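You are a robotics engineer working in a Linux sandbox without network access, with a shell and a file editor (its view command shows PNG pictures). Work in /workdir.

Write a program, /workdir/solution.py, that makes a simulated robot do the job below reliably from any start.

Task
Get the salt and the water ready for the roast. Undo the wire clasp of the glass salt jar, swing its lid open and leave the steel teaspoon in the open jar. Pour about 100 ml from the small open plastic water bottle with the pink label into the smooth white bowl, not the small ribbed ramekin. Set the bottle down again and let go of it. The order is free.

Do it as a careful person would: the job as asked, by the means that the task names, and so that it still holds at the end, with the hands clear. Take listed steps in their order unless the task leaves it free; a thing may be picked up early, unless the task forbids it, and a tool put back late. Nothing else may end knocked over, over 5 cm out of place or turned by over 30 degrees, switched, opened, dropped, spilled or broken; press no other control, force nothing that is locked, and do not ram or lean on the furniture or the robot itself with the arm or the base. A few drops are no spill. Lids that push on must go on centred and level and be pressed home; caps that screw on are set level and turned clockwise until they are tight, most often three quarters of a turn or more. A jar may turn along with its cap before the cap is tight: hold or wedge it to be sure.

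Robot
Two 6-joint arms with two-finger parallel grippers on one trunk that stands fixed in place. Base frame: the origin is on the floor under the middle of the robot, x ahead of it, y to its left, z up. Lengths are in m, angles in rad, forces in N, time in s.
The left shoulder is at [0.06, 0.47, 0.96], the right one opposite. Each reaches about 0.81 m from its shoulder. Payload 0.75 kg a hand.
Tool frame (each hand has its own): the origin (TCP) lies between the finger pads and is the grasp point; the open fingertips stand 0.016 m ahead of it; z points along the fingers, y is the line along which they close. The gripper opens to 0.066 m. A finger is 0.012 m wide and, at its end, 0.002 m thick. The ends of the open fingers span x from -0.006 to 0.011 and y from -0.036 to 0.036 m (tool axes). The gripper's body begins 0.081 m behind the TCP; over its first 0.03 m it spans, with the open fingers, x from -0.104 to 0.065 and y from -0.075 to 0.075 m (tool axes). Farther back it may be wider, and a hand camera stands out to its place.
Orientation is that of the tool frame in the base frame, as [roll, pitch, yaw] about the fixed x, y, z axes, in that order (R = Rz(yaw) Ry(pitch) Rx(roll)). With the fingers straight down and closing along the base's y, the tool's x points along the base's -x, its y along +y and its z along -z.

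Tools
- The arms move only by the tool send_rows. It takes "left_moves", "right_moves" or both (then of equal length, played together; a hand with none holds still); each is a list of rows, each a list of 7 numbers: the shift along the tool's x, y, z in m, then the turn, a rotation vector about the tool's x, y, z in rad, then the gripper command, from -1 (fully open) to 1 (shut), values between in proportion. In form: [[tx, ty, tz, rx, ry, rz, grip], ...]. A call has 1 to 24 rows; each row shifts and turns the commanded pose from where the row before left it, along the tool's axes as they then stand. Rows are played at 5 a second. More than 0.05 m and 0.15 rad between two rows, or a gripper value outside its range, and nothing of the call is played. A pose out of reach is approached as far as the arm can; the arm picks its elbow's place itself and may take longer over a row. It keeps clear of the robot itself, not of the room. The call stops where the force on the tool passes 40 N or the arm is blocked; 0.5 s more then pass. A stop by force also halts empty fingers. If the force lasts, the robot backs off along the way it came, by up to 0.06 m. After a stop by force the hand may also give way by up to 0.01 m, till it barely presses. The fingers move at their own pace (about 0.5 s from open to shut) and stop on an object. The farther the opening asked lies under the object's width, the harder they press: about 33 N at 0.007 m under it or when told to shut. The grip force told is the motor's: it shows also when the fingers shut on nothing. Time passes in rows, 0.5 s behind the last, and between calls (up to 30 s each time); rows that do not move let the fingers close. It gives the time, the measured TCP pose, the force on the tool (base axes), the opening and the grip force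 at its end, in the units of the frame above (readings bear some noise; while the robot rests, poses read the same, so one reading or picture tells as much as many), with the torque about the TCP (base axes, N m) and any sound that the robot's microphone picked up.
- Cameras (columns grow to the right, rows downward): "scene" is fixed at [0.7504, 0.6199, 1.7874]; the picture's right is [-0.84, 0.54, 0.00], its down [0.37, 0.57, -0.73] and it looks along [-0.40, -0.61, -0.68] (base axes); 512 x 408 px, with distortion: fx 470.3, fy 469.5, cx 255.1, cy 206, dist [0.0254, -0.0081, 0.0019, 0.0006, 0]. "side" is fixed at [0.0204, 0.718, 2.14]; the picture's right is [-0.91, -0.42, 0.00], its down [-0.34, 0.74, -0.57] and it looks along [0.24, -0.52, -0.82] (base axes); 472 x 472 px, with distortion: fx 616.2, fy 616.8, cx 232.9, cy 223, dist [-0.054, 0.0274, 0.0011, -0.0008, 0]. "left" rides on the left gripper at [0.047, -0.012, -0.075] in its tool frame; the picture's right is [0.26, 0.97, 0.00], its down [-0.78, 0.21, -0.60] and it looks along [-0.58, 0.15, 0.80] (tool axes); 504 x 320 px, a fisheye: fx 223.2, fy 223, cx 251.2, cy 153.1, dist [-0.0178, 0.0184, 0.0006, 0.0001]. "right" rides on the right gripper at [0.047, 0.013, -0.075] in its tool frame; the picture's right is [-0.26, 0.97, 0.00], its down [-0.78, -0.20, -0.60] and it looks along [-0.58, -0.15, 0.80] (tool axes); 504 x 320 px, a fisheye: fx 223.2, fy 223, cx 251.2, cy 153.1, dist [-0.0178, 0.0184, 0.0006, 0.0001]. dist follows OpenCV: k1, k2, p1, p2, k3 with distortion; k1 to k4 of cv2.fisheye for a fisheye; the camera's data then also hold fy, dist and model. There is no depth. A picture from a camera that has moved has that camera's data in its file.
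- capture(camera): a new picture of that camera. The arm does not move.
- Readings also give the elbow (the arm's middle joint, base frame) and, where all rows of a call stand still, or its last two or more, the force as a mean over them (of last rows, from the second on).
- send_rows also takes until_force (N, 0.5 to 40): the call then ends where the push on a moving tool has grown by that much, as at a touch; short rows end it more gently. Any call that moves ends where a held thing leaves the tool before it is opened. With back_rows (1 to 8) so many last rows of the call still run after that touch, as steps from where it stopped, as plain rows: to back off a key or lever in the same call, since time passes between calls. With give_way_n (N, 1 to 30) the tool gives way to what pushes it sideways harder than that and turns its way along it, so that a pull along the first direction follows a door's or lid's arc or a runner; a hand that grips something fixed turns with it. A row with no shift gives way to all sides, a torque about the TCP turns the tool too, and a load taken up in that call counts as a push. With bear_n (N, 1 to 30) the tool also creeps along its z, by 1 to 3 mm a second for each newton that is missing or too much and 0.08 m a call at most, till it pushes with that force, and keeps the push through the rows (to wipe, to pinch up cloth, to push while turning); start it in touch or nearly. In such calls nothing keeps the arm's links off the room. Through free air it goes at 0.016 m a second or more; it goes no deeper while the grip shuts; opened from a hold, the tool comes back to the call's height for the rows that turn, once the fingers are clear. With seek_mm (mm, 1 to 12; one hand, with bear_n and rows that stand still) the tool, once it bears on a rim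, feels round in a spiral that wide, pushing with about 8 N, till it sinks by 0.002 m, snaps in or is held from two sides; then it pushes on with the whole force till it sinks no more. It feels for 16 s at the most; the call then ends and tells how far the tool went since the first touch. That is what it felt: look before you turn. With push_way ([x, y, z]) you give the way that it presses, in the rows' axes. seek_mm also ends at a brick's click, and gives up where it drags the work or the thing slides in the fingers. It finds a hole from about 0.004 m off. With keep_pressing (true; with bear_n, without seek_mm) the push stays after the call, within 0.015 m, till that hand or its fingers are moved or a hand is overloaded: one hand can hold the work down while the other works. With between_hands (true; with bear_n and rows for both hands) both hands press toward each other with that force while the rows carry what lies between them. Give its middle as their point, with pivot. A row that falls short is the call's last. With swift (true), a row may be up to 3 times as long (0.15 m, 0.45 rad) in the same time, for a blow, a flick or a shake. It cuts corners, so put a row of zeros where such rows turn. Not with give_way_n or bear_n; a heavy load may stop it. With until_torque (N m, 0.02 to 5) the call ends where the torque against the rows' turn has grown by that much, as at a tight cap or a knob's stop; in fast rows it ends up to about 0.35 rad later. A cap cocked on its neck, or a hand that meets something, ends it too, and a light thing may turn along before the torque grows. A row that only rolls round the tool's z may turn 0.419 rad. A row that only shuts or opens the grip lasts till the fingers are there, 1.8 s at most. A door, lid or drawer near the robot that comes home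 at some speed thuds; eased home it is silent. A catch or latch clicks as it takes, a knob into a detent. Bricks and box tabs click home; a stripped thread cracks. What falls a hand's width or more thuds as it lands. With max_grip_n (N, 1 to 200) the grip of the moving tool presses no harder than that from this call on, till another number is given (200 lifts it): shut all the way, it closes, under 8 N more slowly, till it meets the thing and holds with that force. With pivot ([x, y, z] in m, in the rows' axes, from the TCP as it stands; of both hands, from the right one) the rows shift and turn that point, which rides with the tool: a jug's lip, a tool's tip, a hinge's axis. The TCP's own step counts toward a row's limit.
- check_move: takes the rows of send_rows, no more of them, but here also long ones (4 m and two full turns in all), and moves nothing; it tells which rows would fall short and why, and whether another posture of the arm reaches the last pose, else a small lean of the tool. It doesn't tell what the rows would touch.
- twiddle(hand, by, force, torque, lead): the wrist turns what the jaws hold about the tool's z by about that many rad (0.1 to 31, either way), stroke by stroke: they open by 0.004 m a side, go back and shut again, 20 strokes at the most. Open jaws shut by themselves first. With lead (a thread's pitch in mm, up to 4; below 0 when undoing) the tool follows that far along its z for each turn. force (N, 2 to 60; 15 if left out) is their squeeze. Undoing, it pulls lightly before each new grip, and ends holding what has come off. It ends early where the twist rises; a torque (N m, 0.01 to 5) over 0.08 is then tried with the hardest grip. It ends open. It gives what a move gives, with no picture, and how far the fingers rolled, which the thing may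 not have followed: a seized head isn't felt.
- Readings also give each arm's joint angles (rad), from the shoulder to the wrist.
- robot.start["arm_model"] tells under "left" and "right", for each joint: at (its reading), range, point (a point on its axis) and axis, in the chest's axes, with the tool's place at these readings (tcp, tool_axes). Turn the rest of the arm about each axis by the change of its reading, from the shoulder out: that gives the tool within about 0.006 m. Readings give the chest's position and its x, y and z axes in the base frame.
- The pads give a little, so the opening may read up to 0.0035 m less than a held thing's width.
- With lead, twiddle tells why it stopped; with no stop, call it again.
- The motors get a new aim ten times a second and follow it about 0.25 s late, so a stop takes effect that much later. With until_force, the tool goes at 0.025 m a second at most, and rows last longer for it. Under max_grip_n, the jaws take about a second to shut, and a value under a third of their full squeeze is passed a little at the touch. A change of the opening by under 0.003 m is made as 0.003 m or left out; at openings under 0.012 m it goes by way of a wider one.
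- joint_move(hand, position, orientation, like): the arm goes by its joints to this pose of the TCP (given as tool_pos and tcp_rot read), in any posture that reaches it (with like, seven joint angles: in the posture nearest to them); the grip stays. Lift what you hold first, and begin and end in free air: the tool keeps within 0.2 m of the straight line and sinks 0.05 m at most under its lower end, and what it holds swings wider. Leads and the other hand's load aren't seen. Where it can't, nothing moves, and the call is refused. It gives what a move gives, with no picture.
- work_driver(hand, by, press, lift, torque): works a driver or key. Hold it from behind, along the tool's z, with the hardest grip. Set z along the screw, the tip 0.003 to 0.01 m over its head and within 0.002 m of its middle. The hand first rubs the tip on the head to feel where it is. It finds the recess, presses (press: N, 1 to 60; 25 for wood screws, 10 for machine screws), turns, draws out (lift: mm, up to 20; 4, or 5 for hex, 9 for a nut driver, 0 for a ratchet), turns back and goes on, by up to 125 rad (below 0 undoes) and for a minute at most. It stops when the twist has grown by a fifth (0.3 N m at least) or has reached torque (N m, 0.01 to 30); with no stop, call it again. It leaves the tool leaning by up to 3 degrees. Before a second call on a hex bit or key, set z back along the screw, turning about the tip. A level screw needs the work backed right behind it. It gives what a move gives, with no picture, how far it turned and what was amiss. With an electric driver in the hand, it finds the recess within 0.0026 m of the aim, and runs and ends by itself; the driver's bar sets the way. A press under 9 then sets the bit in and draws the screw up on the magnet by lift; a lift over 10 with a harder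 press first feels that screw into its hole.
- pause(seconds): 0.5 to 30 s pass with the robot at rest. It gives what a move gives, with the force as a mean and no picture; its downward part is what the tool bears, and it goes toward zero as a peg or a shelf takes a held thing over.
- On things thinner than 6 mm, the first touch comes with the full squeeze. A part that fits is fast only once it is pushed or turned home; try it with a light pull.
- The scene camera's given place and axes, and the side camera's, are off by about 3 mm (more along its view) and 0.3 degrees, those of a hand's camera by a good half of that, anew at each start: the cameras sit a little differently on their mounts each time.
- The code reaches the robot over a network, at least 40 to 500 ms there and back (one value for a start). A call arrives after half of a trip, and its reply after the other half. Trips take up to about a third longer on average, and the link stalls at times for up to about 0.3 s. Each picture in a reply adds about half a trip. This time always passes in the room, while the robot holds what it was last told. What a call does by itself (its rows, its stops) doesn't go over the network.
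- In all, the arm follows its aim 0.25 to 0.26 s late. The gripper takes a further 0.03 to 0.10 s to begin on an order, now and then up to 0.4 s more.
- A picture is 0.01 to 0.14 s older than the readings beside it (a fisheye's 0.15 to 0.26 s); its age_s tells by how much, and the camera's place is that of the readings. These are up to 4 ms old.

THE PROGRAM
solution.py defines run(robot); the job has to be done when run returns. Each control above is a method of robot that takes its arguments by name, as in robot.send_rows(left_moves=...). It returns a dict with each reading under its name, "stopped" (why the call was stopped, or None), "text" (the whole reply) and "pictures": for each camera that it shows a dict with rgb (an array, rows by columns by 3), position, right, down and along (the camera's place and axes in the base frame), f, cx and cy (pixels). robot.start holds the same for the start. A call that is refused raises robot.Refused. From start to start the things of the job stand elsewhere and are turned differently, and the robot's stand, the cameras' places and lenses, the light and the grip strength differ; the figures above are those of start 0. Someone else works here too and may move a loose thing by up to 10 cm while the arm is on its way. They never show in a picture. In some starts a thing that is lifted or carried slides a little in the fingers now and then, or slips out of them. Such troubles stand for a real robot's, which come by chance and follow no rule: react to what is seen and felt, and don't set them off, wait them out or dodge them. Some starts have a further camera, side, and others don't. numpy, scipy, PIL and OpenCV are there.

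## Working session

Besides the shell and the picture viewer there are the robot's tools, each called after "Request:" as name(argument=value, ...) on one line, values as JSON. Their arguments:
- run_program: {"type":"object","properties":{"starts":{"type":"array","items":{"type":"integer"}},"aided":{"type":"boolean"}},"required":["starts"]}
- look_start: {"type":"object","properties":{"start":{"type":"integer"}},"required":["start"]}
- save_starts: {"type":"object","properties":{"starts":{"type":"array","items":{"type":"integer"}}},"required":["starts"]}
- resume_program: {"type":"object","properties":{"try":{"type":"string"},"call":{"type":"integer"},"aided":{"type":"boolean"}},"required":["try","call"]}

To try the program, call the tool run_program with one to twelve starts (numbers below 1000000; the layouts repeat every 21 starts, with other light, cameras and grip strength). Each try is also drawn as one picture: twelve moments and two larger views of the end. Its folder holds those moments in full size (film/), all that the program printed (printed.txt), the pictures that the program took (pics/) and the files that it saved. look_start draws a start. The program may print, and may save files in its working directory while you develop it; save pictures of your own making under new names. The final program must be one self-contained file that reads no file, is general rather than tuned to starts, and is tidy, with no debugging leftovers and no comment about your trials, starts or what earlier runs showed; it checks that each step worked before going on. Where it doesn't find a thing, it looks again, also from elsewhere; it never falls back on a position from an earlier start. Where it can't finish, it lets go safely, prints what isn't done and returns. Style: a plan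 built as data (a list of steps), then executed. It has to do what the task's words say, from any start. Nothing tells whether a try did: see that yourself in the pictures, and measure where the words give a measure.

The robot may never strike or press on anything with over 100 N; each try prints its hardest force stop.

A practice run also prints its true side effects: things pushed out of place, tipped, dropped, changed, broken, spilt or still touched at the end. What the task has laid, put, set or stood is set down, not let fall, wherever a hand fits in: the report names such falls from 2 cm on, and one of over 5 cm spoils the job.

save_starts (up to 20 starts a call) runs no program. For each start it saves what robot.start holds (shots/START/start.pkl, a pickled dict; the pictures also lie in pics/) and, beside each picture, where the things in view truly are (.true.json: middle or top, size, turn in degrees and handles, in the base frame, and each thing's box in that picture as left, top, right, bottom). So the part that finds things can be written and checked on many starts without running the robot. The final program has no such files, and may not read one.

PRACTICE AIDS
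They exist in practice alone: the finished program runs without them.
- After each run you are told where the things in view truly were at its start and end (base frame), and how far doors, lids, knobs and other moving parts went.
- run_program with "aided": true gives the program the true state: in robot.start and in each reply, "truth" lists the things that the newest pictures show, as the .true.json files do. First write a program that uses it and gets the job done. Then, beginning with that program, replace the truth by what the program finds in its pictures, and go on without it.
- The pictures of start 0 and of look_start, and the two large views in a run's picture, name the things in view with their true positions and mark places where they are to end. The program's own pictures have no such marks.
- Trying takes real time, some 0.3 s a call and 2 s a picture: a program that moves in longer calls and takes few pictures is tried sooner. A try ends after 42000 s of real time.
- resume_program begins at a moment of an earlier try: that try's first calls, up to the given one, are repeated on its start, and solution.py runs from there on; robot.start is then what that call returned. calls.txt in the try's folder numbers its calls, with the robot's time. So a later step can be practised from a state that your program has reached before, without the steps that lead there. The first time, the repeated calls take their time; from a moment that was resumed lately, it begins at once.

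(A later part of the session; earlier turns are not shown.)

```bash
cd /workdir && cat src/c_calib.py src/d_room.py src/e_find.py
```

```text
# ---------------------------------------------------------------- self-calibration

# What the open fingers hide of the right hand's picture, in focal lengths from its centre.
FINGER_SHADOWS = ([(-0.33, -0.19), (-0.25, -0.07), (-0.33, 0.65), (-0.36, 1.2), (-1.6, 1.2), (-1.6, 0.2),
                   (-1.0, 0.12), (-0.72, 0.11)],
                  [(0.27, -0.34), (0.29, -0.19), (0.61, 0.56), (0.8, 1.2), (1.6, 1.2), (1.6, -0.3),
                   (1.0, -0.29), (0.85, -0.25)])
# Corners of an open finger's inner face, in tool axes, and the edges between them.
PAD_CORNERS = np.array([[0.0095, 0.0332, 0.0171], [-0.0008, 0.0323, 0.0147], [-0.0252, 0.0391, -0.0523],
                        [0.0025, 0.0343, -0.0027], [-0.0164, 0.0393, -0.0556], [0.0099, 0.0389, -0.0425],
                        [0.0169, 0.0397, -0.0558], [0.0205, 0.0347, -0.041]])
PAD_EDGES = [(0, 1), (1, 2), (3, 4), (3, 5), (4, 6), (0, 7)]
OFFSET_SPREAD = np.radians([0.4, 0.4, 0.4, 3.0, 3.0, 3.0])
MOUNT_TURN_SPREAD = np.radians([0.17, 0.17, 0.17])


def mask_hand(view):
    """Leave only what the lens shows beside the open fingers."""
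    view.free[:] = 0
    cv2.circle(view.free, tuple(np.int32(view.centre)), int(1.09 * view.focus[0]), 1, -1)
    mirror = [1 if view.name == "right" else -1, 1]
    for outline in FINGER_SHADOWS:
        cv2.fillPoly(view.free, [np.int32(np.array(outline) * mirror * view.focus + view.centre)], 0)


def true_camera(view, offset, mount):
    read_p, read_axes = forward(view.name, view.joints)
    true_p, true_axes = forward(view.name, view.joints + offset)
    change = true_axes @ read_axes.T
    axes = change @ view.told[1]
    return true_p + change @ (view.told[0] - read_p) + true_axes @ mount[:3], axes @ rot(mount[3:])


def mount_shift(views):
    """How far the hand's camera sits from its told place, by where it sees the open fingers."""
    edges = np.mean([np.minimum(np.hypot(*np.gradient(blur(v.shade, 0.8))), 0.15) for v in views], 0)
    outline = np.vstack([np.linspace(PAD_CORNERS[i], PAD_CORNERS[j], 14)[2:-2] for i, j in PAD_EDGES])
    outline = np.vstack([outline, outline * [1, -1, 1]])
    view = views[0]
    p, axes = forward(view.name, view.joints)
    told = np.mean([(v.told[0] - forward(v.name, v.joints)[0]) @ forward(v.name, v.joints)[1] for v in views], 0)
    view.p, view.axes = p + axes @ told, view.told[1]
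    shift = np.zeros(3)
    for soft, reach in ((blur(edges, 2.0), 0.006), (blur(edges, 0.7), 0.0015)):
        shift, _ = climb(lambda s: pick(soft, view.project(p + (outline - s[:, None]) @ axes.T)).mean(1),
                         shift, [reach] * 3, 9, 3)
    return shift


def features(view):
    grey = cv2.cvtColor(view.rgb, cv2.COLOR_RGB2GRAY)
    points, looks = cv2.SIFT_create(1200, contrastThreshold=0.012).detectAndCompute(grey, view.free)
    if len(points) < 20:
        return np.zeros((0, 3)), np.zeros((0, 128))
    return view.sights(np.array([k.pt for k in points]) - 0.25), np.sqrt(looks / looks.sum(1, keepdims=True))


def common_sights(a, b, features_a, features_b):
    """Sights of the same spots in two views."""
    (sights_a, looks_a), (sights_b, looks_b) = features_a, features_b
    if min(len(sights_a), len(sights_b)) == 0:
        return sights_a[:0], sights_b[:0]
    alike = looks_a @ looks_b.T
    planes = unit(np.cross(a.p - b.p, sights_b @ b.axes.T))
    alike[np.abs(sights_a @ a.axes.T @ planes.T) > 0.2] = 0
    each, best, back = np.arange(len(alike)), alike.argmax(1), alike.argmax(0)
    first = alike[each, best]
    alike[each, best] = 0
    keep = (back[best] == each) & (1 - first < 0.6 * (1 - alike.max(1)))
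    return sights_a[keep], sights_b[best[keep]]


def calibrate(arm, views):
    """Find the arm's joint offsets from spots that its camera saw from several places."""
    found = [features(v) for v in views]
    pairs = [(i, j, *common_sights(views[i], views[j], found[i], found[j]))
             for i, j in itertools.combinations(range(len(views)), 2)
             if np.linalg.norm(views[i].p - views[j].p) > 0.03]
    pairs = [(i, j, a[::1 + len(a) // 80], b[::1 + len(a) // 80]) for i, j, a, b in pairs if len(a) >= 12]
    if len(pairs) < 4:
        raise Trouble(f"the {arm.side} camera sees too little to calibrate the arm")
    shift = mount_shift(views)

    def unknowns(x):
        return x[:6] * OFFSET_SPREAD, np.r_[shift, x[6:] * MOUNT_TURN_SPREAD]

    def misses(x):
        cameras = [true_camera(v, *unknowns(x)) for v in views]
        out = []
        for i, j, a, b in pairs:
            line = unit(cameras[i][0] - cameras[j][0])
            across_a, across_b = np.cross(line, a @ cameras[i][1].T), np.cross(line, b @ cameras[j][1].T)
            size = np.sqrt((across_a**2).sum(1) + (across_b**2).sum(1))
            out.append(np.cross(across_a, across_b) @ line / size)
        return np.concatenate(out)

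    def cost(x, scale):
        e = misses(x) / scale
        return np.r_[np.sign(e) * np.sqrt(np.log1p(e * e)) / 3, x]

    x = np.zeros(9)
    for scale in (0.03, 0.01, 0.004, 0.0025):
        x = least_squares(cost, x, args=(scale,), max_nfev=15).x
    arm.offset, arm.mount = unknowns(x)
    for view in views:
        arm.place(view)
    return np.median(np.abs(misses(x)))


# ---------------------------------------------------------------- keeping clear of things

# Balls (x, y, z, radius) in tool axes that cover the hand, and spots on one finger from its pad outward.
HAND_BALLS = np.array([[-0.082, 0, -0.105, 0.03], [-0.045, 0, -0.118, 0.022], [0.047, 0, -0.082, 0.024],
                       [0.012, 0.058, -0.085, 0.026], [0.012, -0.058, -0.085, 0.026],
                       [0.012, 0.025, -0.09, 0.03], [0.012, -0.025, -0.09, 0.03],
                       [0, 0, -0.12, 0.034], [0, 0, -0.16, 0.034], [0, 0, -0.2, 0.042]])
FINGER_BALLS = np.array([[x, y, 0.016 - d, 0] for d in (0, 0.008, 0.018, 0.03, 0.045, 0.065)
                         for x, y in ((-0.001 - 0.36 * d, 0), (0.0095 + 0.19 * d, 0),
                                      (-0.001 - 0.15 * d, 0.002 + 0.36 * d), (0.0095 + 0.19 * d, 0.002 + 0.36 * d))])
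FINGERTIP = np.array([0.004, 0.0, 0.016])
EYE, SIGHT = np.array([0.0474, 0.0, -0.0757]), 0.72  # the camera, and its angle to the fingers
NO_BALLS, NO_POSTS = np.zeros((0, 4)), np.zeros((0, 5))
BACK_ROW = 0.79  # tall things stand beyond this x
ANY = -1.0  # for a thing that the fingers are meant to meet
PARKED = np.array([0.0, -0.75, 1.75, 0.0, 1.75, 0.0])


def posts(spots, radius, top, bottom=0.0):
    spots = np.atleast_2d(spots)
    return np.column_stack(np.broadcast_arrays(spots[:, 0], spots[:, 1], radius, top, bottom))


def placed(balls, p, axes):
    """Balls given in tool axes, at one or many tool poses."""
    centres = p[..., None, :] + balls[:, :3] @ np.swapaxes(axes, -1, -2)
    return np.concatenate([centres, np.broadcast_to(balls[:, 3:], (*centres.shape[:-1], 1))], -1)


def finger_balls(gap):
    one = FINGER_BALLS + [0, gap / 2, 0, 0]
    return np.vstack([one, one * [1, -1, 1, 1]])


def apart(balls, things):
    """The least room between any of the balls and any of the posts near them."""
    spots = balls.reshape(-1, 4)[:, :2]
    things = things[(np.maximum(spots.min(0) - things[:, :2], things[:, :2] - spots.max(0)).max(1) < things[:, 2] + 0.11)]
    b = balls[..., None, :]
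    aside = np.hypot(b[..., 0] - things[:, 0], b[..., 1] - things[:, 1]) - things[:, 2]
    above = np.maximum(b[..., 2] - things[:, 3], things[:, 4] - b[..., 2])
    room = np.hypot(np.maximum(aside, 0), np.maximum(above, 0)) + np.minimum(np.maximum(aside, above), 0)
    return (room - b[..., 3]).min((-1, -2), initial=1.0)


def strain(path):
    """How awkward a way of the arm is: near a straight wrist or elbow, or near the ends of its joints."""
    q = np.array(path)
    wrist, elbow = np.abs(q[:, 4]).min(), q[:, 2].min()
    ends = np.minimum(q - JOINT_LOW, JOINT_HIGH - q)[:, [0, 1, 3, 4, 5]].min()
    if wrist < 0.2 or elbow < 0.42 or q[:, 2].max() > 2.75 or ends < 0.06 or np.ptp(np.sign(q[:, 4])):
        return np.inf
    return 2 * max(0.4 - wrist, 0) + max(0.8 - elbow, 0) + 2 * max(0.2 - ends, 0)


class Room:
    """What stands on the counter, each thing as upright posts (x, y, radius, top, bottom)."""

    def __init__(self):
        self.things = {"counter": posts((0, 0), 9.0, TABLE), "back row": posts((BACK_ROW + 50, 0), 50.0, 2.0)}

    def clearance(self, side, path, gap=WIDEST, load=NO_BALLS, touch=()):
        """The arm's least room at each posture. touch tells how near fingers and load may come to some things."""
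        elbow, wrist, p, axes = map(np.array, zip(*(links(side, q) for q in path)))
        forearm = np.insert(np.linspace(elbow, wrist, 7, axis=1)[:, :-1], 3, 0.036, -1)
        body = np.concatenate([forearm, placed(HAND_BALLS, p, axes)], 1)
        ends = placed(np.vstack([finger_balls(gap), load]), p, axes)
        other = posts(SHOULDER[side] * [1, -1, 1] + [0.08, 0, 0], 0.17, 2.0)
        room = apart(body, np.vstack([other, *self.things.values()]))
        room = np.minimum(room, apart(ends, np.vstack([v for k, v in self.things.items() if k not in touch])))
        for name in touch:
            if touch[name] > ANY:
                room = np.where(apart(ends, self.things[name]) < touch[name], -1.0, room)
        return room

    def judge(self, side, poses, **hand):
        """The cost of the best way of the arm through these poses, and its postures there."""
        best = np.inf, None
        if not postures(side, *poses[-1]):
            return best
        for q in postures(side, *poses[0]):
            path = [q]
            for pose in poses[1:]:
                q = posture_near(side, *pose, path[-1])
                if q is None or np.abs(q - path[-1]).max() > 1.2:
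                    break
                path.append(q)
            else:
                cost = strain(path)
                if cost < best[0]:
                    room = self.clearance(side, path, **hand).min()
                    cost += 50 * max(0.025 - room, 0) if room > 0.008 else np.inf
                    best = min(best, (cost, path), key=lambda way: way[0])
        return best

    def route(self, side, start, goal, upright=None, **hand):
        """Postures to swing through from start to goal. upright is a tool direction to keep pointing up."""
        ends = np.array([start, goal])
        at_ends = self.clearance(side, ends, **hand)

        def free(a, b):
            path = np.linspace(a, b, 3 + int(np.abs((b - a) / LONGEST_SWING).max() * 16))
            eased = at_ends - 0.003 + 0.03 * np.abs(path[:, None] - ends).max(-1)
            if upright is not None and min((forward(side, q)[1] @ upright)[2] for q in path) < 0.75:
                return False
            return (self.clearance(side, path, **hand) >= np.minimum(eased.min(1), 0.03)).all()

        stops = [start, goal, PARKED]
        for end in ends:
            p, axes = forward(side, end)
            home = unit((SHOULDER[side] - p) * [1, 1, 0])
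            for up, back in itertools.product((0.05, 0.12, 0.22), (0.0, 0.08, 0.18)):
                stops += postures(side, p + up * UP + back * home, axes, 0.05)
            stops += [np.maximum(end - [0, by, 0, 0, 0, 0], JOINT_LOW + 0.05) for by in (0.15, 0.45)]
        for between_ends, by in itertools.product(np.linspace(start, goal, 5)[1:-1], (0.1, 0.25, 0.5)):
            stops.append(np.maximum(between_ends - [0, by, 0, 0, 0, 0], JOINT_LOW + 0.05))
        stops = np.array(stops)
        tips = np.array([forward(side, q)[0] for q in stops])
        lengths = (np.abs((stops[:, None] - stops) / LONGEST_SWING).max(-1) + 0.2
                   + (10 if "load" in hand else 2) * np.linalg.norm(tips[:, None] - tips, axis=-1))
        checked = set()
        while True:
            total, before = dijkstra(lengths, indices=1, return_predecessors=True)
            if np.isinf(total[0]):
                raise Trouble(f"the {side} arm has no free way to where it is needed")
            way = [0]
            while way[-1] != 1:
                way.append(before[way[-1]])
            for a, b in zip(way, way[1:]):
                if (a, b) not in checked and not free(stops[a], stops[b]):
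                    lengths[a, b] = lengths[b, a] = 0
                    break
                checked.add((a, b))
            else:
                return stops[way[1:]]

    def viewpoint(self, side, like, target, distance, elevation, azimuth):
        """A posture that shows the target between the open fingers, from about that direction."""
        options = []
        for turn, drop, roll in itertools.product(np.radians([0, 20, -20, 45, -45, 75, -75]),
                                                  np.radians([0, 12, -12, 25, 40]), np.radians(range(-180, 180, 30))):
            gaze = tilted(azimuth + turn + np.pi, np.pi / 2 - min(elevation - drop, np.pi / 2), roll)
            axes = gaze @ rot_y(SIGHT)
            options += [(abs(turn) * np.cos(elevation) + abs(drop) + 0.04 * np.abs(q - like).sum(), q)
                        for q in postures(side, target - distance * gaze[:, 2] - axes @ EYE, axes, 0.08)
                        if abs(q[4]) > 0.15 and q[2] > 0.35]
        return next((q for _, q in sorted(options, key=lambda o: o[0]) if self.clearance(side, [q])[0] > 0.025), None)


# ---------------------------------------------------------------- finding things on the counter

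CELL = 0.002
GRID = np.stack(np.meshgrid(np.arange(0.2, 0.86, CELL), np.arange(-0.5, 0.52, CELL), indexing="ij"), -1)
SPOON_ROWS = 240  # of the grid: the spoon is sought in front of the row of dishes
BOWL_RADIUS, BOWL_TOP = 0.078, TABLE + 0.069
LID_RING, LID_RING_Z = (0.037, 0.045), TABLE + 0.146


def colourfulness(view):
    """High on red and green, low on grey, wood and the pink label."""
    r, g, b = np.moveaxis(view.rgb.astype(np.float32), -1, 0)
    return np.clip(np.maximum(r - 1.7 * np.maximum(g, 1.5 * b), np.minimum(g - 0.85 * r, g - 1.6 * b)) / 15, 0, 1)


def from_above(view, image, z):
    """The image laid on the level z, and where it shows anything."""
    u = view.project(np.dstack([GRID, np.full(GRID.shape[:2], z)])).astype(np.float32)
    seen = cv2.remap(view.free, u, None, cv2.INTER_NEAREST)
    return cv2.remap(image, u, None, cv2.INTER_LINEAR), cv2.erode(seen, np.ones((5, 5))).astype(np.float32)


def ring_kernel(radius, width=0.0015):
    span = np.arange(-int(radius / CELL) - 4, int(radius / CELL) + 5) * CELL
    x, y = np.meshgrid(span, span, indexing="ij")
    r = np.hypot(x, y) + 1e-9
    weight = np.exp(-0.5 * ((r - radius) / width) ** 2)
    return weight / weight.sum(), x / r, y / r


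def rim_votes(flat, seen, radius):
    """For each cell, the share of a circle round it that is brighter inside than outside."""
    slope = np.stack(np.gradient(blur(flat, 0.7)))
    slope *= seen / (np.hypot(*slope) + 0.04)
    weight, x, y = ring_kernel(radius)
    return -cv2.filter2D(slope[0], -1, weight * x) - cv2.filter2D(slope[1], -1, weight * y)


def jar_votes(view):
    flat, seen = from_above(view, view.shade, LID_RING_Z)
    outer, inner = rim_votes(flat, seen, LID_RING[1]), -rim_votes(flat, seen, LID_RING[0])
    return np.minimum(outer, inner) + (outer + inner) / 4, seen


def bowl_votes(view):
    flat, seen = from_above(view, view.shade, BOWL_TOP)
    red, blue = (from_above(view, view.rgb[..., i].astype(np.float32), BOWL_TOP)[0] for i in (0, 2))
    white = seen * (flat > np.median(view.shade[view.free > 0]) + 0.1) * (blue > 0.7 * red)
    inside = cv2.filter2D(white.astype(np.float32), -1, ring_kernel(BOWL_RADIUS - 0.012, 0.004)[0])
    return rim_votes(flat, seen, BOWL_RADIUS) * inside**2 * 2, seen


def bottle_votes(view):
    pink, seen = from_above(view, view.pink, TABLE + 0.093)
    busy = from_above(view, colourfulness(view), TABLE + 0.093)[0]
    around = cv2.filter2D(busy + pink, -1, ring_kernel(0.07, 0.012)[0])
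    return blur(pink * seen, 0.014 / CELL) - 2 * around, seen


def best_cell(values, near=None, within=0.15):
    if near is not None:
        values = np.where(np.linalg.norm(GRID - near[:2], axis=-1) < within, values, -1.0)
    cell = np.unravel_index(values.argmax(), values.shape)
    return GRID[cell], values[cell]


def pooled(views, votes):
    """The votes of all views. Each camera's map may lie a little off the others'."""
    total = weights = 0
    for name in {v.name for v in views}:
        maps = np.array([votes(v) for v in views if v.name == name])
        count = maps[:, 1].sum(0)
        mean = (maps[:, 0] * maps[:, 1]).sum(0) / np.maximum(count, 1)
        loose = cv2.dilate(mean, disc(11))
        total, weights = total + (0.8 * loose + 0.2 * mean) * np.sqrt(count), weights + np.sqrt(count)
    return total / np.maximum(weights, 0.6 * weights.max())


def spoon_kernels(yaw):
    """Weights of parts of the spoon against what lies beside them."""
    span = np.arange(-46, 47) * CELL
    x, y = np.meshgrid(span, span, indexing="ij")
    along, across = x * np.cos(yaw) + y * np.sin(yaw), y * np.cos(yaw) - x * np.sin(yaw)
    oval = np.hypot((along - 0.048) / 0.022, across / 0.0145)
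    handle = (np.abs(along + 0.022) < 0.045) & (np.abs(across) < 0.005)
    parts = [(handle, (np.abs(np.abs(along) - 0.084) < 0.006) & (np.abs(across) < 0.005))]
    for aside in (across, -across):
        parts.append(((oval < 1.05) & (aside > 0.007), (np.abs(oval - 1.7) < 0.2) & (aside > 0.012)))
        parts.append((handle, (np.abs(along + 0.022) < 0.045) & (np.abs(aside - 0.014) < 0.004)))
    return [inside / inside.sum() - outside / outside.sum() for inside, outside in parts]


def find_spoon(views, near=None, within=0.15):
    """The spoon's pose, and how clearly it shows."""
    def edges(view):
        slope = np.hypot(*np.gradient(blur(view.shade, 0.6)))
        return from_above(view, slope / (slope + 0.06), TABLE + 0.008)

    maps, weights = [], []
    for name in {v.name for v in views}:
        flat, seen = np.moveaxis(np.array([edges(v) for v in views if v.name == name]), 1, 0)[..., :SPOON_ROWS, :]
        maps.append((flat * seen).sum(0) / np.maximum(seen.sum(0), 1))
        weights.append(np.sqrt(len(seen)))
    best = []
    for yaw in np.arange(48) * np.pi / 24:
        kernels = spoon_kernels(yaw)
        votes = [np.maximum(np.min([cv2.filter2D(m, -1, k) for k in kernels], 0), 0) for m in maps]
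        total = np.zeros(GRID.shape[:2])
        total[:SPOON_ROWS] = np.average([0.8 * cv2.dilate(v, disc(13)) + 0.2 * v for v in votes], 0, weights)
        place, value = best_cell(total, near, within)
        best.append((np.r_[place, TABLE, yaw], value))
    return max(best, key=lambda b: b[1])


def tray_posts(views):
    """The roasting tray, known by its vegetables, as posts."""
    def votes(view):
        flat, seen = from_above(view, colourfulness(view), TABLE + 0.07)
        return blur(flat, 0.02 / CELL), seen
    labels, count = ndimage.label(pooled(views, votes) > 0.16)
    if not count:
        return NO_POSTS
    cells = np.argwhere(labels == np.bincount(labels[labels > 0]).argmax())
    filled = cv2.fillConvexPoly(np.zeros(labels.shape, np.uint8), cv2.convexHull(np.int32(cells[:, ::-1])), 1)
    return posts(GRID[::15, ::15][filled[::15, ::15] > 0], 0.045, TABLE + 0.095)


def waist_error(views, fixed, places):
    """How far an arm's views must be turned about its shoulder to agree with the fixed cameras."""
    shoulder, turns, weights = SHOULDER[views[0].name][:2], [], []
    for votes, place in places:
        (ours, a), (theirs, b) = (best_cell(pooled(some, votes), place, 0.05) for some in (views, fixed))
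        turns.append(bearing(theirs - shoulder) - bearing(ours - shoulder))
        weights.append(max(a * b, 0.001) ** 2)
    return np.average(turns, weights=weights)


def bare_spots(views, radius):
    """Spots round which the counter is bare this far."""
    def usual(image_of):
        flat, seen = np.moveaxis(np.array([from_above(v, image_of(v), TABLE) for v in views]), 1, 0)
        ranked = np.sort(np.where(seen > 0, flat, 9.0), 0)
        return np.take_along_axis(ranked, np.int32(0.4 * seen.sum(0))[None], 0)[0]

    edges = usual(lambda v: np.hypot(*np.gradient(blur(v.shade, 1.0))))
    shade = usual(lambda v: v.shade)
    taken = (blur(edges, 2.0) > 0.035) | (shade > np.median(shade[100:250, 200:400]) + 0.55) | (GRID[..., 0] < 0.35)
    bare = ndimage.distance_transform_edt(np.pad(~taken, 1))[1:-1, 1:-1] * CELL > radius
    return GRID[::10, ::10][bare[::10, ::10]]
```

```bash
cd /workdir && cat src/f_fit.py src/g_plan.py
```

```text
# ---------------------------------------------------------------- fitting outlines in close views

def shown(view, pixels):
    return pick(view.free, pixels) > 0.9


def rise(view, image, high, low, half):
    """How much higher the image is at the points high than at their partners low, from -1 to 1."""
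    a, b = view.project(high), view.project(low)
    step = pick(image, a) - pick(image, b)
    return step / (np.abs(step) + half) * (shown(view, a) & shown(view, b))


def change(view, one, other):
    """How much the colour differs between the points and their partners, from 0 to 1."""
    a, b = view.project(one), view.project(other)
    step = np.sqrt(sum((pick(c, a) - pick(c, b)) ** 2 for c in view.colours))
    return step / (step + 0.4) * (shown(view, a) & shown(view, b))


def fit(score, start, reach):
    """Climb with wide pairs of points first, then with close ones."""
    rough, _ = climb(lambda g: score(g, 0.002), start, reach, 9, 2)
    return climb(lambda g: score(g, 0.0008), rough, np.array(reach) / 8, 5, 4)


# The jar: its place is the middle of the pale ring on the shut lid.

def ring_score(views, centres, apart, radii=LID_RING, turn=np.eye(3)):
    pale = np.vstack([circle((0, 0), radii[0] + apart, 0), circle((0, 0), radii[1] - apart, 0)]) @ turn.T
    dark = np.vstack([circle((0, 0), radii[0] - apart, 0), circle((0, 0), radii[1] + apart, 0)]) @ turn.T
    return np.mean([rise(v, v.shade, centres[:, None] + pale, centres[:, None] + dark, 0.15).mean(1)
                    for v in views], 0)


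def fit_jar(views, start, reach=0.024):
    return fit(functools.partial(ring_score, views), start, [reach, reach, reach * 2 / 3])


# Points of the jar, from its place: x runs toward the clasp.
CLASP_PIVOT, LID_HINGE = np.array([0.056, 0, -0.033]), np.array([-0.054, 0, -0.013])
CLASP_TOP, CLASP_BAR, CLASP_HALF_WIDTH = np.array([0.06, 0, 0.009]), np.array([0.056, 0, -0.003]), 0.0115
JAR_RADIUS = 0.049


def clasp_score(views, centre, yaws, angles):
    """How well wire loops at these bearings, swung out by these angles, show in the views."""
    side = np.array([0, CLASP_HALF_WIDTH, 0])
    top, bar = CLASP_TOP - CLASP_PIVOT, CLASP_BAR - CLASP_PIVOT
    loop = np.vstack([np.linspace(top - 0.7 * side, top + 0.7 * side, 7), np.linspace(bar - side, bar + side, 7),
                      np.linspace(top + 0.9 * side, bar / 2 + side, 7), np.linspace(top - 0.9 * side, bar / 2 - side, 7)])
    swung = CLASP_PIVOT + loop @ np.swapaxes(rot(np.outer(angles, [0, 1, 0])), 1, 2)
    points = centre + swung @ np.swapaxes(rot(np.outer(yaws, UP)), 1, 2)
    total = seen = 0
    for view in views:
        back, pixels = view.p - points, view.project(points)
        nearest = ((centre - points)[..., :2] * back[..., :2]).sum(-1) / (back[..., :2] ** 2).sum(-1)
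        passing = points + back * np.clip(nearest, 0, np.maximum((centre[2] - points[..., 2]) / back[..., 2], 0))[..., None]
        clear = shown(view, pixels) & (np.linalg.norm((passing - centre)[..., :2], axis=-1) > JAR_RADIUS - 0.002)
        total, seen = total + (pick(view.wires, pixels) * clear).sum(1), seen + clear.sum(1)
    return total / (seen + 0.3 * len(loop))


def fit_clasp(views, centre):
    """The bearing of the shut clasp, and how much clearer it shows there than anywhere else."""
    yaws = np.radians(np.arange(360.0))
    scores = ndimage.gaussian_filter1d(clasp_score(views, centre, yaws, 0 * yaws), 1.5, mode="wrap")
    yaw = yaws[scores.argmax()]
    return yaw, scores.max(), scores[np.abs(wrap(yaws - yaw)) > 0.5].max()


# The bowl: its place is the middle of its rim.

def fit_bowl(views, start, reach=0.024):
    def score(centres, apart):
        inner, outer = (centres[:, None] + circle((0, 0), BOWL_RADIUS + s * apart, 0) for s in (-1.5, 1.5))
        return np.mean([rise(v, v.shade, inner, outer, 0.2).mean(1) for v in views], 0)
    return fit(score, start, [reach, reach, reach / 4])


# The spoon: its pose is the spot on the counter under its middle, and the way that its bowl points.
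# At these distances from its middle it has these half widths and heights.
SPOON = np.array([[-0.07, 0.004, 0.003], [-0.05, 0.0042, 0.004], [-0.02, 0.003, 0.01], [0.01, 0.0026, 0.012],
                  [0.025, 0.0032, 0.011], [0.031, 0.0105, 0.011], [0.04, 0.0145, 0.009], [0.05, 0.0145, 0.009],
                  [0.06, 0.012, 0.009], [0.068, 0.004, 0.008], [0.07, 0.0, 0.008]])


def spoon_score(views, poses, apart):
    along = np.r_[np.linspace(-0.068, 0.024, 14), np.linspace(0.029, 0.066, 10)]
    width, height = (np.interp(along, SPOON[:, 0], SPOON[:, i]) for i in (1, 2))
    edge = np.column_stack([along, width, height])
    outward = unit(np.column_stack([-np.gradient(width, along), np.ones_like(along), np.zeros_like(along)]))
    edge = np.vstack([edge, edge * [1, -1, 1], *[SPOON[[0, -1]] * [1, 0, 1]] * 2])
    outward = np.vstack([outward, outward * [1, -1, 1], *[[[-1, 0, 0], [1, 0, 0]]] * 2])
    turns = np.swapaxes(rot(np.outer(poses[:, 3], UP)), 1, 2)
    inside, outside, beyond = (poses[:, None, :3] + (edge + k * apart * outward) @ turns for k in (-1, 1, 3))
    return np.mean([(change(v, inside, outside) - change(v, outside, beyond) / 2).mean(1) for v in views], 0)


def fit_spoon(views, start, reach=0.024):
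    rough, _ = climb(lambda g: spoon_score(views, g, 0.0025), start, [reach, reach, 0, 0.15], (13, 13, 1, 7), 1)
    rough, _ = climb(lambda g: spoon_score(views, g, 0.0015), rough, [0.005, 0.005, 0.006, 0.05], 5, 2)
    return climb(lambda g: spoon_score(views, g, 0.0008), rough, [0.002, 0.002, 0.002, 0.02], 5, 3)


# The bottle: its place is the middle of its foot.

LABEL_RADIUS, LABEL_FOOT, BODY_RADIUS, NECK_RING = 0.029, 0.085, 0.028, (0.0143, 0.1465)


def bottle_score(view, feet, axes, apart, neck=True):
    """How well bottles with these feet and axes match the label, the sides and the ring on the neck."""
    feet, axes = feet[:, None], np.broadcast_to(axes, feet.shape)[:, None]
    toward = view.p - feet
    toward = toward - (toward * axes).sum(-1, keepdims=True) * axes
    limb = np.arccos(np.minimum(LABEL_RADIUS / np.linalg.norm(toward, axis=-1, keepdims=True), 0.9))
    toward = unit(toward)
    aside = np.cross(axes, toward)

    def wall(angle, radius, height):
        return feet + height * axes + radius * (np.cos(angle) * toward + np.sin(angle) * aside)

    arc = limb * np.linspace(-0.85, 0.85, 16)[:, None]
    hem = rise(view, view.pink, wall(arc, LABEL_RADIUS, LABEL_FOOT + apart),
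               wall(arc, LABEL_RADIUS, LABEL_FOOT - apart), 0.2).mean(1)
    sides = limb * np.tile([-1, 1], 8)[:, None]
    total = hem
    for radius, low, high, weight in ((LABEL_RADIUS, 0.087, 0.109, 1.0), (BODY_RADIUS, 0.015, 0.08, 1.0)):
        heights = np.linspace(low, high, 16)[:, None]
        total = total + weight * change(view, wall(sides, radius - apart, heights), wall(sides, radius + apart, heights)).mean(1)
    if neck:
        around = np.linspace(0, 2 * np.pi, 16, endpoint=False)[:, None]
        ring = wall(around, *NECK_RING)
        total = total + sum(rise(view, view.shade, ring, wall(around, NECK_RING[0] + s * 0.004, NECK_RING[1]), 0.15).mean(1) for s in (-1, 1)) / 2
    return total / (3 + neck)


def fit_bottle(views, start, reach=0.032):
    high = views[0].p[2] > start[2] + MOUTH_Z  # from below the neck's ring shows light or dark
    return fit(lambda g, apart: np.mean([bottle_score(v, g, UP, apart, high) for v in views], 0),
               start, [reach, reach, reach / 2])


GRIP_HEIGHT = 0.07
Held = collections.namedtuple("Held", "foot axis")  # the bottle in tool axes


def fit_held(view, held):
    """How the bottle sits in the hand, sought near how it sat before."""
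    p, axes = view.tool

    def bottles(g):
        axis = unit(held.axis + g[:, 3:4] * np.cross([0, 1, 0], held.axis) + g[:, 4:5] * [0, 1, 0])
        return held.foot + GRIP_HEIGHT * (held.axis - axis) + g[:, :3], axis

    def score(g, apart):
        foot, axis = bottles(g)
        return bottle_score(view, p + foot @ axes.T, axis @ axes.T, apart, neck=False) - 0.5 * (g[:, 3:] ** 2).sum(1)

    best, _ = climb(lambda g: score(g, 0.0015), np.zeros(5), [0.021, 0, 0.012, 0.24, 0.08], (15, 1, 9, 7, 5), 1)
    best, value = climb(lambda g: score(g, 0.0006), best, [0.003, 0.003, 0.003, 0.08, 0.04], 5, 4)
    return Held(*(part[0] for part in bottles(best[None]))), value


# The water: its surface is level, and the bottle's inside has this radius at these heights.

INSIDE = np.array([[0.001, 0.024], [0.005, 0.0273], [0.108, 0.0278], [0.113, 0.027], [0.122, 0.0235],
                   [0.137, 0.016], [0.147, 0.0113], [0.163, 0.0113]])
MOUTH_Z, MOUTH_RADIUS = INSIDE[-1]


def water_below(level, tilt):
    """The millilitres that lie below this level over the middle of the foot, in a bottle so tilted."""
    z = np.linspace(INSIDE[0, 0], MOUTH_Z, 163)
    r = np.interp(z, *INSIDE.T)
    wet = np.clip((np.asarray(level)[..., None] - z * np.cos(tilt)) / (r * np.sin(tilt) + 1e-4), -1, 1)
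    return (r * r * (np.arccos(-wet) + wet * np.sqrt(1 - wet * wet))).sum(-1) * (z[1] - z[0]) * 1e6


def water_kept(tilt):
    """The millilitres that stay in the bottle at this tilt."""
    return water_below(MOUTH_Z * np.cos(tilt) - MOUTH_RADIUS * np.sin(tilt), tilt)


# ---------------------------------------------------------------- choosing how to do each move

Plan = collections.namedtuple("Plan", "cost path how")
NO_PLAN = Plan(np.inf, None, None)


def cheapest(options, judge):
    """The best plan. Options are (cost, how), and judge(how) adds the cost of the arm's way."""
    best = NO_PLAN
    for cost, how in sorted(options, key=lambda option: option[0]):
        if cost >= best.cost - 0.05:
            break
        more, path = judge(how)
        if cost + more < best.cost:
            best = Plan(cost + more, path, how)
    return best


def degrees(*values):
    return np.radians(values)


class Jar:
    """The jar's place and the bearing of its clasp. Its own axes have x toward the clasp."""

    def __init__(self, place, yaw):
        self.place, self.yaw, self.axes = place, yaw, rot_z(yaw)

    def point(self, local):
        return self.place + np.asarray(local) @ self.axes.T

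    def tool(self, tip, axes, spot=FINGERTIP):
        """The pose that puts a spot of the tool at tip, with tip and axes given in the jar's axes."""
        return self.point(tip - axes @ spot), self.axes @ axes

    def furnish(self, room, clasp, lid):
        """Enter the jar in the room, with its clasp and its lid swung out by these angles."""
        loop = self.point(CLASP_PIVOT + np.outer([0.3, 0.65, 1], rot_y(clasp) @ (CLASP_TOP - CLASP_PIVOT)))
        plate = np.vstack([circle((0, 0), 0.037, -0.006, 12), [[0, 0, -0.006], [0.049, 0, -0.006]]])
        plate = self.point(LID_HINGE + (plate - LID_HINGE) @ rot_y(-lid).T)
        room.things["jar"] = (posts(circle(self.place, 0.042, 0, 24), 0.007, self.place[2] + MOUTH[2]) if lid
                              else posts(self.place, JAR_RADIUS - 0.001, self.place[2]))
        room.things["clasp"] = posts(loop, CLASP_HALF_WIDTH, loop[:, 2] + 0.003, loop[:, 2] - 0.01)
        room.things["lid"] = posts(plate, 0.011, plate[:, 2] + 0.008, plate[:, 2] - 0.012)


MOUTH = np.array([0.0, 0.0, -0.018])
CLASP_DOWN, LID_OPEN = np.radians(125), np.radians(125)
SPREAD_GAPS = (0.014, 0.024, 0.034)


AT_THE_JAR = {"jar": -0.003, "clasp": ANY, "lid": ANY}


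def over_clasp(lean, slant, roll):
    """Tool axes, in the jar's axes, with the hand slanted to one side and leaning in over the lid."""
    return rot([slant, 0, 0]) @ rot_y(-lean) @ tilted(0, 0, roll)


def spread_poses(jar, lean, slant, roll):
    """Ways of the shut fingertips: in between lid and clasp, outward as they open, and off."""
    axes, side = over_clasp(lean, slant, roll), np.sin(slant)
    outward = axes[:, 1] * np.sign(axes[0, 1])
    seat = np.array([0.0515 + 0.004 * max(np.sin(lean), 0), 0.003 * side, -0.004 + 0.005 * abs(side)])
    entry = seat - axes[:, 2] * 0.012 * np.cos(slant) ** 2 + [-0.002, 0, 0.008 * abs(side)]
    wedge = [entry + 0.035 * UP, entry + 0.012 * UP, entry, seat]
    spread = [seat + outward * (gap / 2 - 0.002) for gap in SPREAD_GAPS]
    return [[jar.tool(tip, axes) for tip in way] for way in (wedge, spread, [spread[-1] + 0.035 * UP])]


def plan_spread(room, side, jar):
    def judge(how):
        wedge, spread, off = spread_poses(jar, *how)
        return room.judge(side, [wedge[0], wedge[-1], spread[-1], *off], gap=0.0, touch={**AT_THE_JAR, "jar": -0.004})

    return cheapest([(((lean - 0.05) / 0.35) ** 2 + 0.7 * slant**2, (lean, slant, roll))
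                     for lean in degrees(*range(-21, 42, 7)) for slant in degrees(*range(-80, 81, 10))
                     for roll in degrees(-90, 90)], judge)


def sweep_poses(jar, begin, lean, slant, roll, end):
    """The way of the shut fingertips round the clasp's pivot, between these angles."""
    axes = over_clasp(lean, slant, roll)
    arc = [CLASP_PIVOT + rot_y(a) @ [0, 0.005 * np.sin(slant), 0.038] for a in np.linspace(begin, end, 6)]
    off = arc[-1] + rot_y(end) @ [-0.012, 0, 0.004]
    return [jar.tool(tip, axes) for tip in (arc[0] + 0.03 * UP, *arc, off, off - 0.03 * axes[:, 2] + 0.015 * UP)]


def plan_sweep(room, side, jar, begin):
    return cheapest([(((lean + 0.15) / 0.8) ** 2 + 0.3 * slant**2 + 2 * (2.36 - end), (begin, lean, slant, roll, end))
                     for lean in degrees(*range(-30, 51, 10)) for slant in degrees(*range(-75, 76, 15))
                     for roll in degrees(0, -90, 90, 180) for end in degrees(135, 120, 105, 90)],
                    lambda how: room.judge(side, sweep_poses(jar, *how), gap=0.0, touch={**AT_THE_JAR, "jar": 0.001}))


HOOK_GAP, NOSE_UNDERSIDE = 0.035, -0.0115


def hook_poses(jar, turn, tilt, roll, share):
    """Ways of the open fingers: the lower one in under the lid's nose, round the hinge, and off.

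    The hand comes from turn aside of the front, and turns by this share of the lid's angle.
    """
    axes = tilted(np.pi + turn, tilt, roll)
    pad = FINGERTIP + [0, -np.sign(axes[2, 1]) * HOOK_GAP / 2, 0]
    side = np.sin(turn)
    tip = np.array([0.052 + 0.005 * abs(side) + 0.02 * max(abs(turn) - 1.5, 0), -0.009 * side,
                    NOSE_UNDERSIDE - (0.007 + 0.009 * abs(side)) / np.tan(tilt)])
    under = tip - 0.005 * UP
    enter = [jar.tool(under - axes[:, 2] * back, axes, pad) for back in (0.04, 0.018, 0.0)]
    end = np.radians(105 + 8 * share)
    lift = [jar.tool(LID_HINGE + rot_y(-a) @ (tip - LID_HINGE), rot_y(-a * share) @ axes, pad)
            for a in np.linspace(0, end, 9)]
    p, last = lift[-1]
    off = jar.axes @ rot_y(-LID_OPEN)[:, 0] * 0.012 * share
    return enter, lift, [(p + off - last[:, 2] * back, last) for back in (0.005, 0.04)]


def plan_hook(room, side, jar):
    def judge(how):
        enter, lift, leave = hook_poses(jar, *how)
        return room.judge(side, [enter[0], enter[-1], *lift[1:], leave[-1]], gap=HOOK_GAP, touch=AT_THE_JAR)

    return cheapest([(((tilt - 1.3) / 0.35) ** 2 + 1.5 * (1 - share) + 0.5 * abs(abs(turn) - 1.2) + 3 * max(abs(turn) - 1.45, 0),
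                      (turn, tilt, roll, share))
                     for turn in degrees(*range(-110, 111, 10)) for tilt in degrees(55, 65, 75, 85)
                     for roll in degrees(-90, 90) for share in (1, 0.75, 0.5, 0.25, 0)], judge)


GRIP_TILTS = degrees(64, 70, 76)
STEEPEST_POUR = np.radians(98)


def bottle_posts(foot):
    return np.vstack([posts(foot, LABEL_RADIUS, TABLE + 0.125), posts(foot, 0.018, TABLE + MOUTH_Z)])


def bottle_balls(held):
    heights, radii = np.array([0.018, 0.045, 0.075, 0.105, 0.135, 0.155]), [0.032, 0.031, 0.031, 0.03, 0.02, 0.015]
    return np.column_stack([held.foot + np.outer(heights, held.axis), radii])


def held_at(tilt):
    up = tilted(0, tilt)[2]
    return Held(np.array([0.004, 0, 0.002]) - GRIP_HEIGHT * up, up)


def holding(held, foot, axes):
    """The tool's pose that puts the held bottle at foot with these axes: z up the bottle, x away from the hand."""
    ahead = unit([0, 0, 1] - held.axis * held.axis[2])
    tool = axes @ np.array([ahead, np.cross(held.axis, ahead), held.axis])
    return foot - tool @ held.foot, tool


def bottle_poses(held, foot, azimuth):
    """The hand before the standing bottle, round it, and with the bottle raised."""
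    p, axes = holding(held, foot, rot_z(azimuth))
    return [(p - 0.065 * axes[:, 2], axes), (p, axes), (p + 0.05 * UP, axes)]


def plan_bottle(room, side, foot, held):
    """How to take the bottle from this place, or to set it down there."""
    straight = bearing(foot - SHOULDER[side])
    return cheapest([(0.3 * abs(turn), straight + turn) for turn in degrees(*range(-120, 121, 10))],
                    lambda azimuth: room.judge(side, bottle_poses(held, foot, azimuth), touch={"bottle": ANY}))


def pour_pose(held, bowl, how, tilt):
    """The bottle tilted toward the bowl, its mouth short of the middle and its side just over the rim."""
    azimuth, spin, short, lift = how
    axes = rot_z(azimuth) @ rot_y(tilt) @ rot_z(spin)
    middle = bowl - heading(azimuth) * (MOUTH_Z - GRIP_HEIGHT + short) + (0.044 + lift + 0.045 * np.cos(tilt) ** 2) * UP
    return holding(held, middle - GRIP_HEIGHT * axes[:, 2], axes)


def plan_pour(room, side, bowl, held):
    def judge(how):
        poses = [pour_pose(held, bowl, how, tilt) for tilt in np.linspace(0, STEEPEST_POUR, 7)]
        return room.judge(side, poses, gap=0.056, load=bottle_balls(held), touch={"bowl": 0.008, "bottle": ANY})

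    return cheapest([(0.6 * (np.pi / 2 - abs(spin)) + 40 * (short - 0.015) + 40 * lift, (azimuth, spin, short, lift))
                     for azimuth in degrees(*range(0, 360, 10)) for spin in degrees(-90, -70, -50, 50, 70, 90)
                     for short in (0.015, 0.03) for lift in (0, 0.015, 0.035)], judge)


SPOON_GRIP, SPOON_GAP, LET_GO_GAP = np.array([-0.031, 0, 0.008]), 0.026, 0.016
JAR_FLOOR = -0.137  # from the jar's place; the spoon sinks through the salt down to it


def pinch_poses(spoon, pitch, cant, roll):
    """The hand over the spoon's handle and round it, with the fingertips just off the counter."""
    axes = rot_z(spoon[3]) @ rot([cant, 0, 0]) @ tilted(0, pitch, roll)
    tip = spoon[:3] + rot_z(spoon[3]) @ SPOON_GRIP + axes[:, 2] * 0.005
    p = tip - axes @ FINGERTIP
    p = p + axes[:, 2] / axes[2, 2] * (spoon[2] + 0.001 - placed(finger_balls(0.008), p, axes)[:, 2].min())
    return [(p - 0.03 * axes[:, 2] + 0.015 * UP, axes), (p, axes), (p + 0.06 * UP, axes)]


def spoon_in_hand(spoon, pose):
    """The spoon's tip and its axes (x toward the tip) in tool axes."""
    p, axes = pose
    return (spoon[:3] + rot_z(spoon[3]) @ SPOON[-1] - p) @ axes, axes.T @ rot_z(spoon[3])


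def spoon_balls(grip):
    tip, axes = grip
    return np.column_stack([tip - np.outer([0.012, 0.028, 0.055, 0.085, 0.11, 0.135], axes[:, 0]),
                            [0.012, 0.015, 0.006, 0.006, 0.006, 0.006]])


def stand_poses(grip, jar, azimuth, lean, spin, short):
    """The spoon over the jar's mouth, and this far short of its floor with the tip leaning toward the azimuth."""
    tip, axes = grip
    tool = rot_z(azimuth) @ rot_y(np.pi - lean) @ rot_z(spin) @ rot_y(-np.pi / 2) @ axes.T
    over = jar.point(MOUTH + 0.025 * UP) + heading(azimuth) * 0.02 * np.tan(lean)
    down = jar.point([0, 0, JAR_FLOOR + short]) + heading(azimuth) * 0.052 * np.tan(lean)
    poses = [(spot - tool @ tip, tool) for spot in (over, 0.2 * over + 0.8 * down, down)]
    return poses, (poses[-1][0] - 0.035 * tool[:, 2] + 0.015 * UP, tool)


STANDS = [(1.5 * abs(lean - 0.4) + 0.1 * abs(spin) + 50 * (short - 0.016), (azimuth, lean, spin, short))
          for azimuth in degrees(*range(0, 360, 24)) for lean in degrees(8, 16, 23)
          for spin in degrees(*range(-180, 180, 20)) for short in (0.016, 0.026, 0.036, 0.046)]


def plan_stand(room, side, jar, grip):
    def judge(how):
        way, off = stand_poses(grip, jar, *how)
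        if not postures(side, *way[0]) or apart(placed(finger_balls(LET_GO_GAP), *way[-1]), room.things["jar"]) < 0.004:
            return np.inf, None
        cost, path = room.judge(side, [way[0], way[-1], off], gap=LET_GO_GAP, touch={"jar": 0.004})
        if path and room.clearance(side, path[:2], 0.006, spoon_balls(grip), {"jar": ANY}).min() < 0.006:
            return np.inf, None
        return cost, path

    return cheapest(STANDS, judge)


def plan_pinch(room, side, spoon, jar):
    """How to take the spoon so that the same arm can stand it in the jar."""
    @functools.cache
    def standing(pitch, roll):
        return plan_stand(room, side, jar, spoon_in_hand(spoon, pinch_poses(spoon, pitch, 0, roll)[1])).cost

    def judge(how):
        cost, path = room.judge(side, pinch_poses(spoon, *how), gap=SPOON_GAP, touch={"counter": ANY, "jar": 0.005})
        return (cost + standing(how[0], how[2]), path) if path else (cost, path)

    return cheapest([(0.8 * (pitch - 0.2) ** 2 + (cant / 0.35) ** 2, (pitch, cant, roll))
                     for pitch in degrees(*range(-40, 41, 10)) for cant in degrees(0, -10, 10, -20, 20, -30, 30)
                     for roll in (0, np.pi)], judge)
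```

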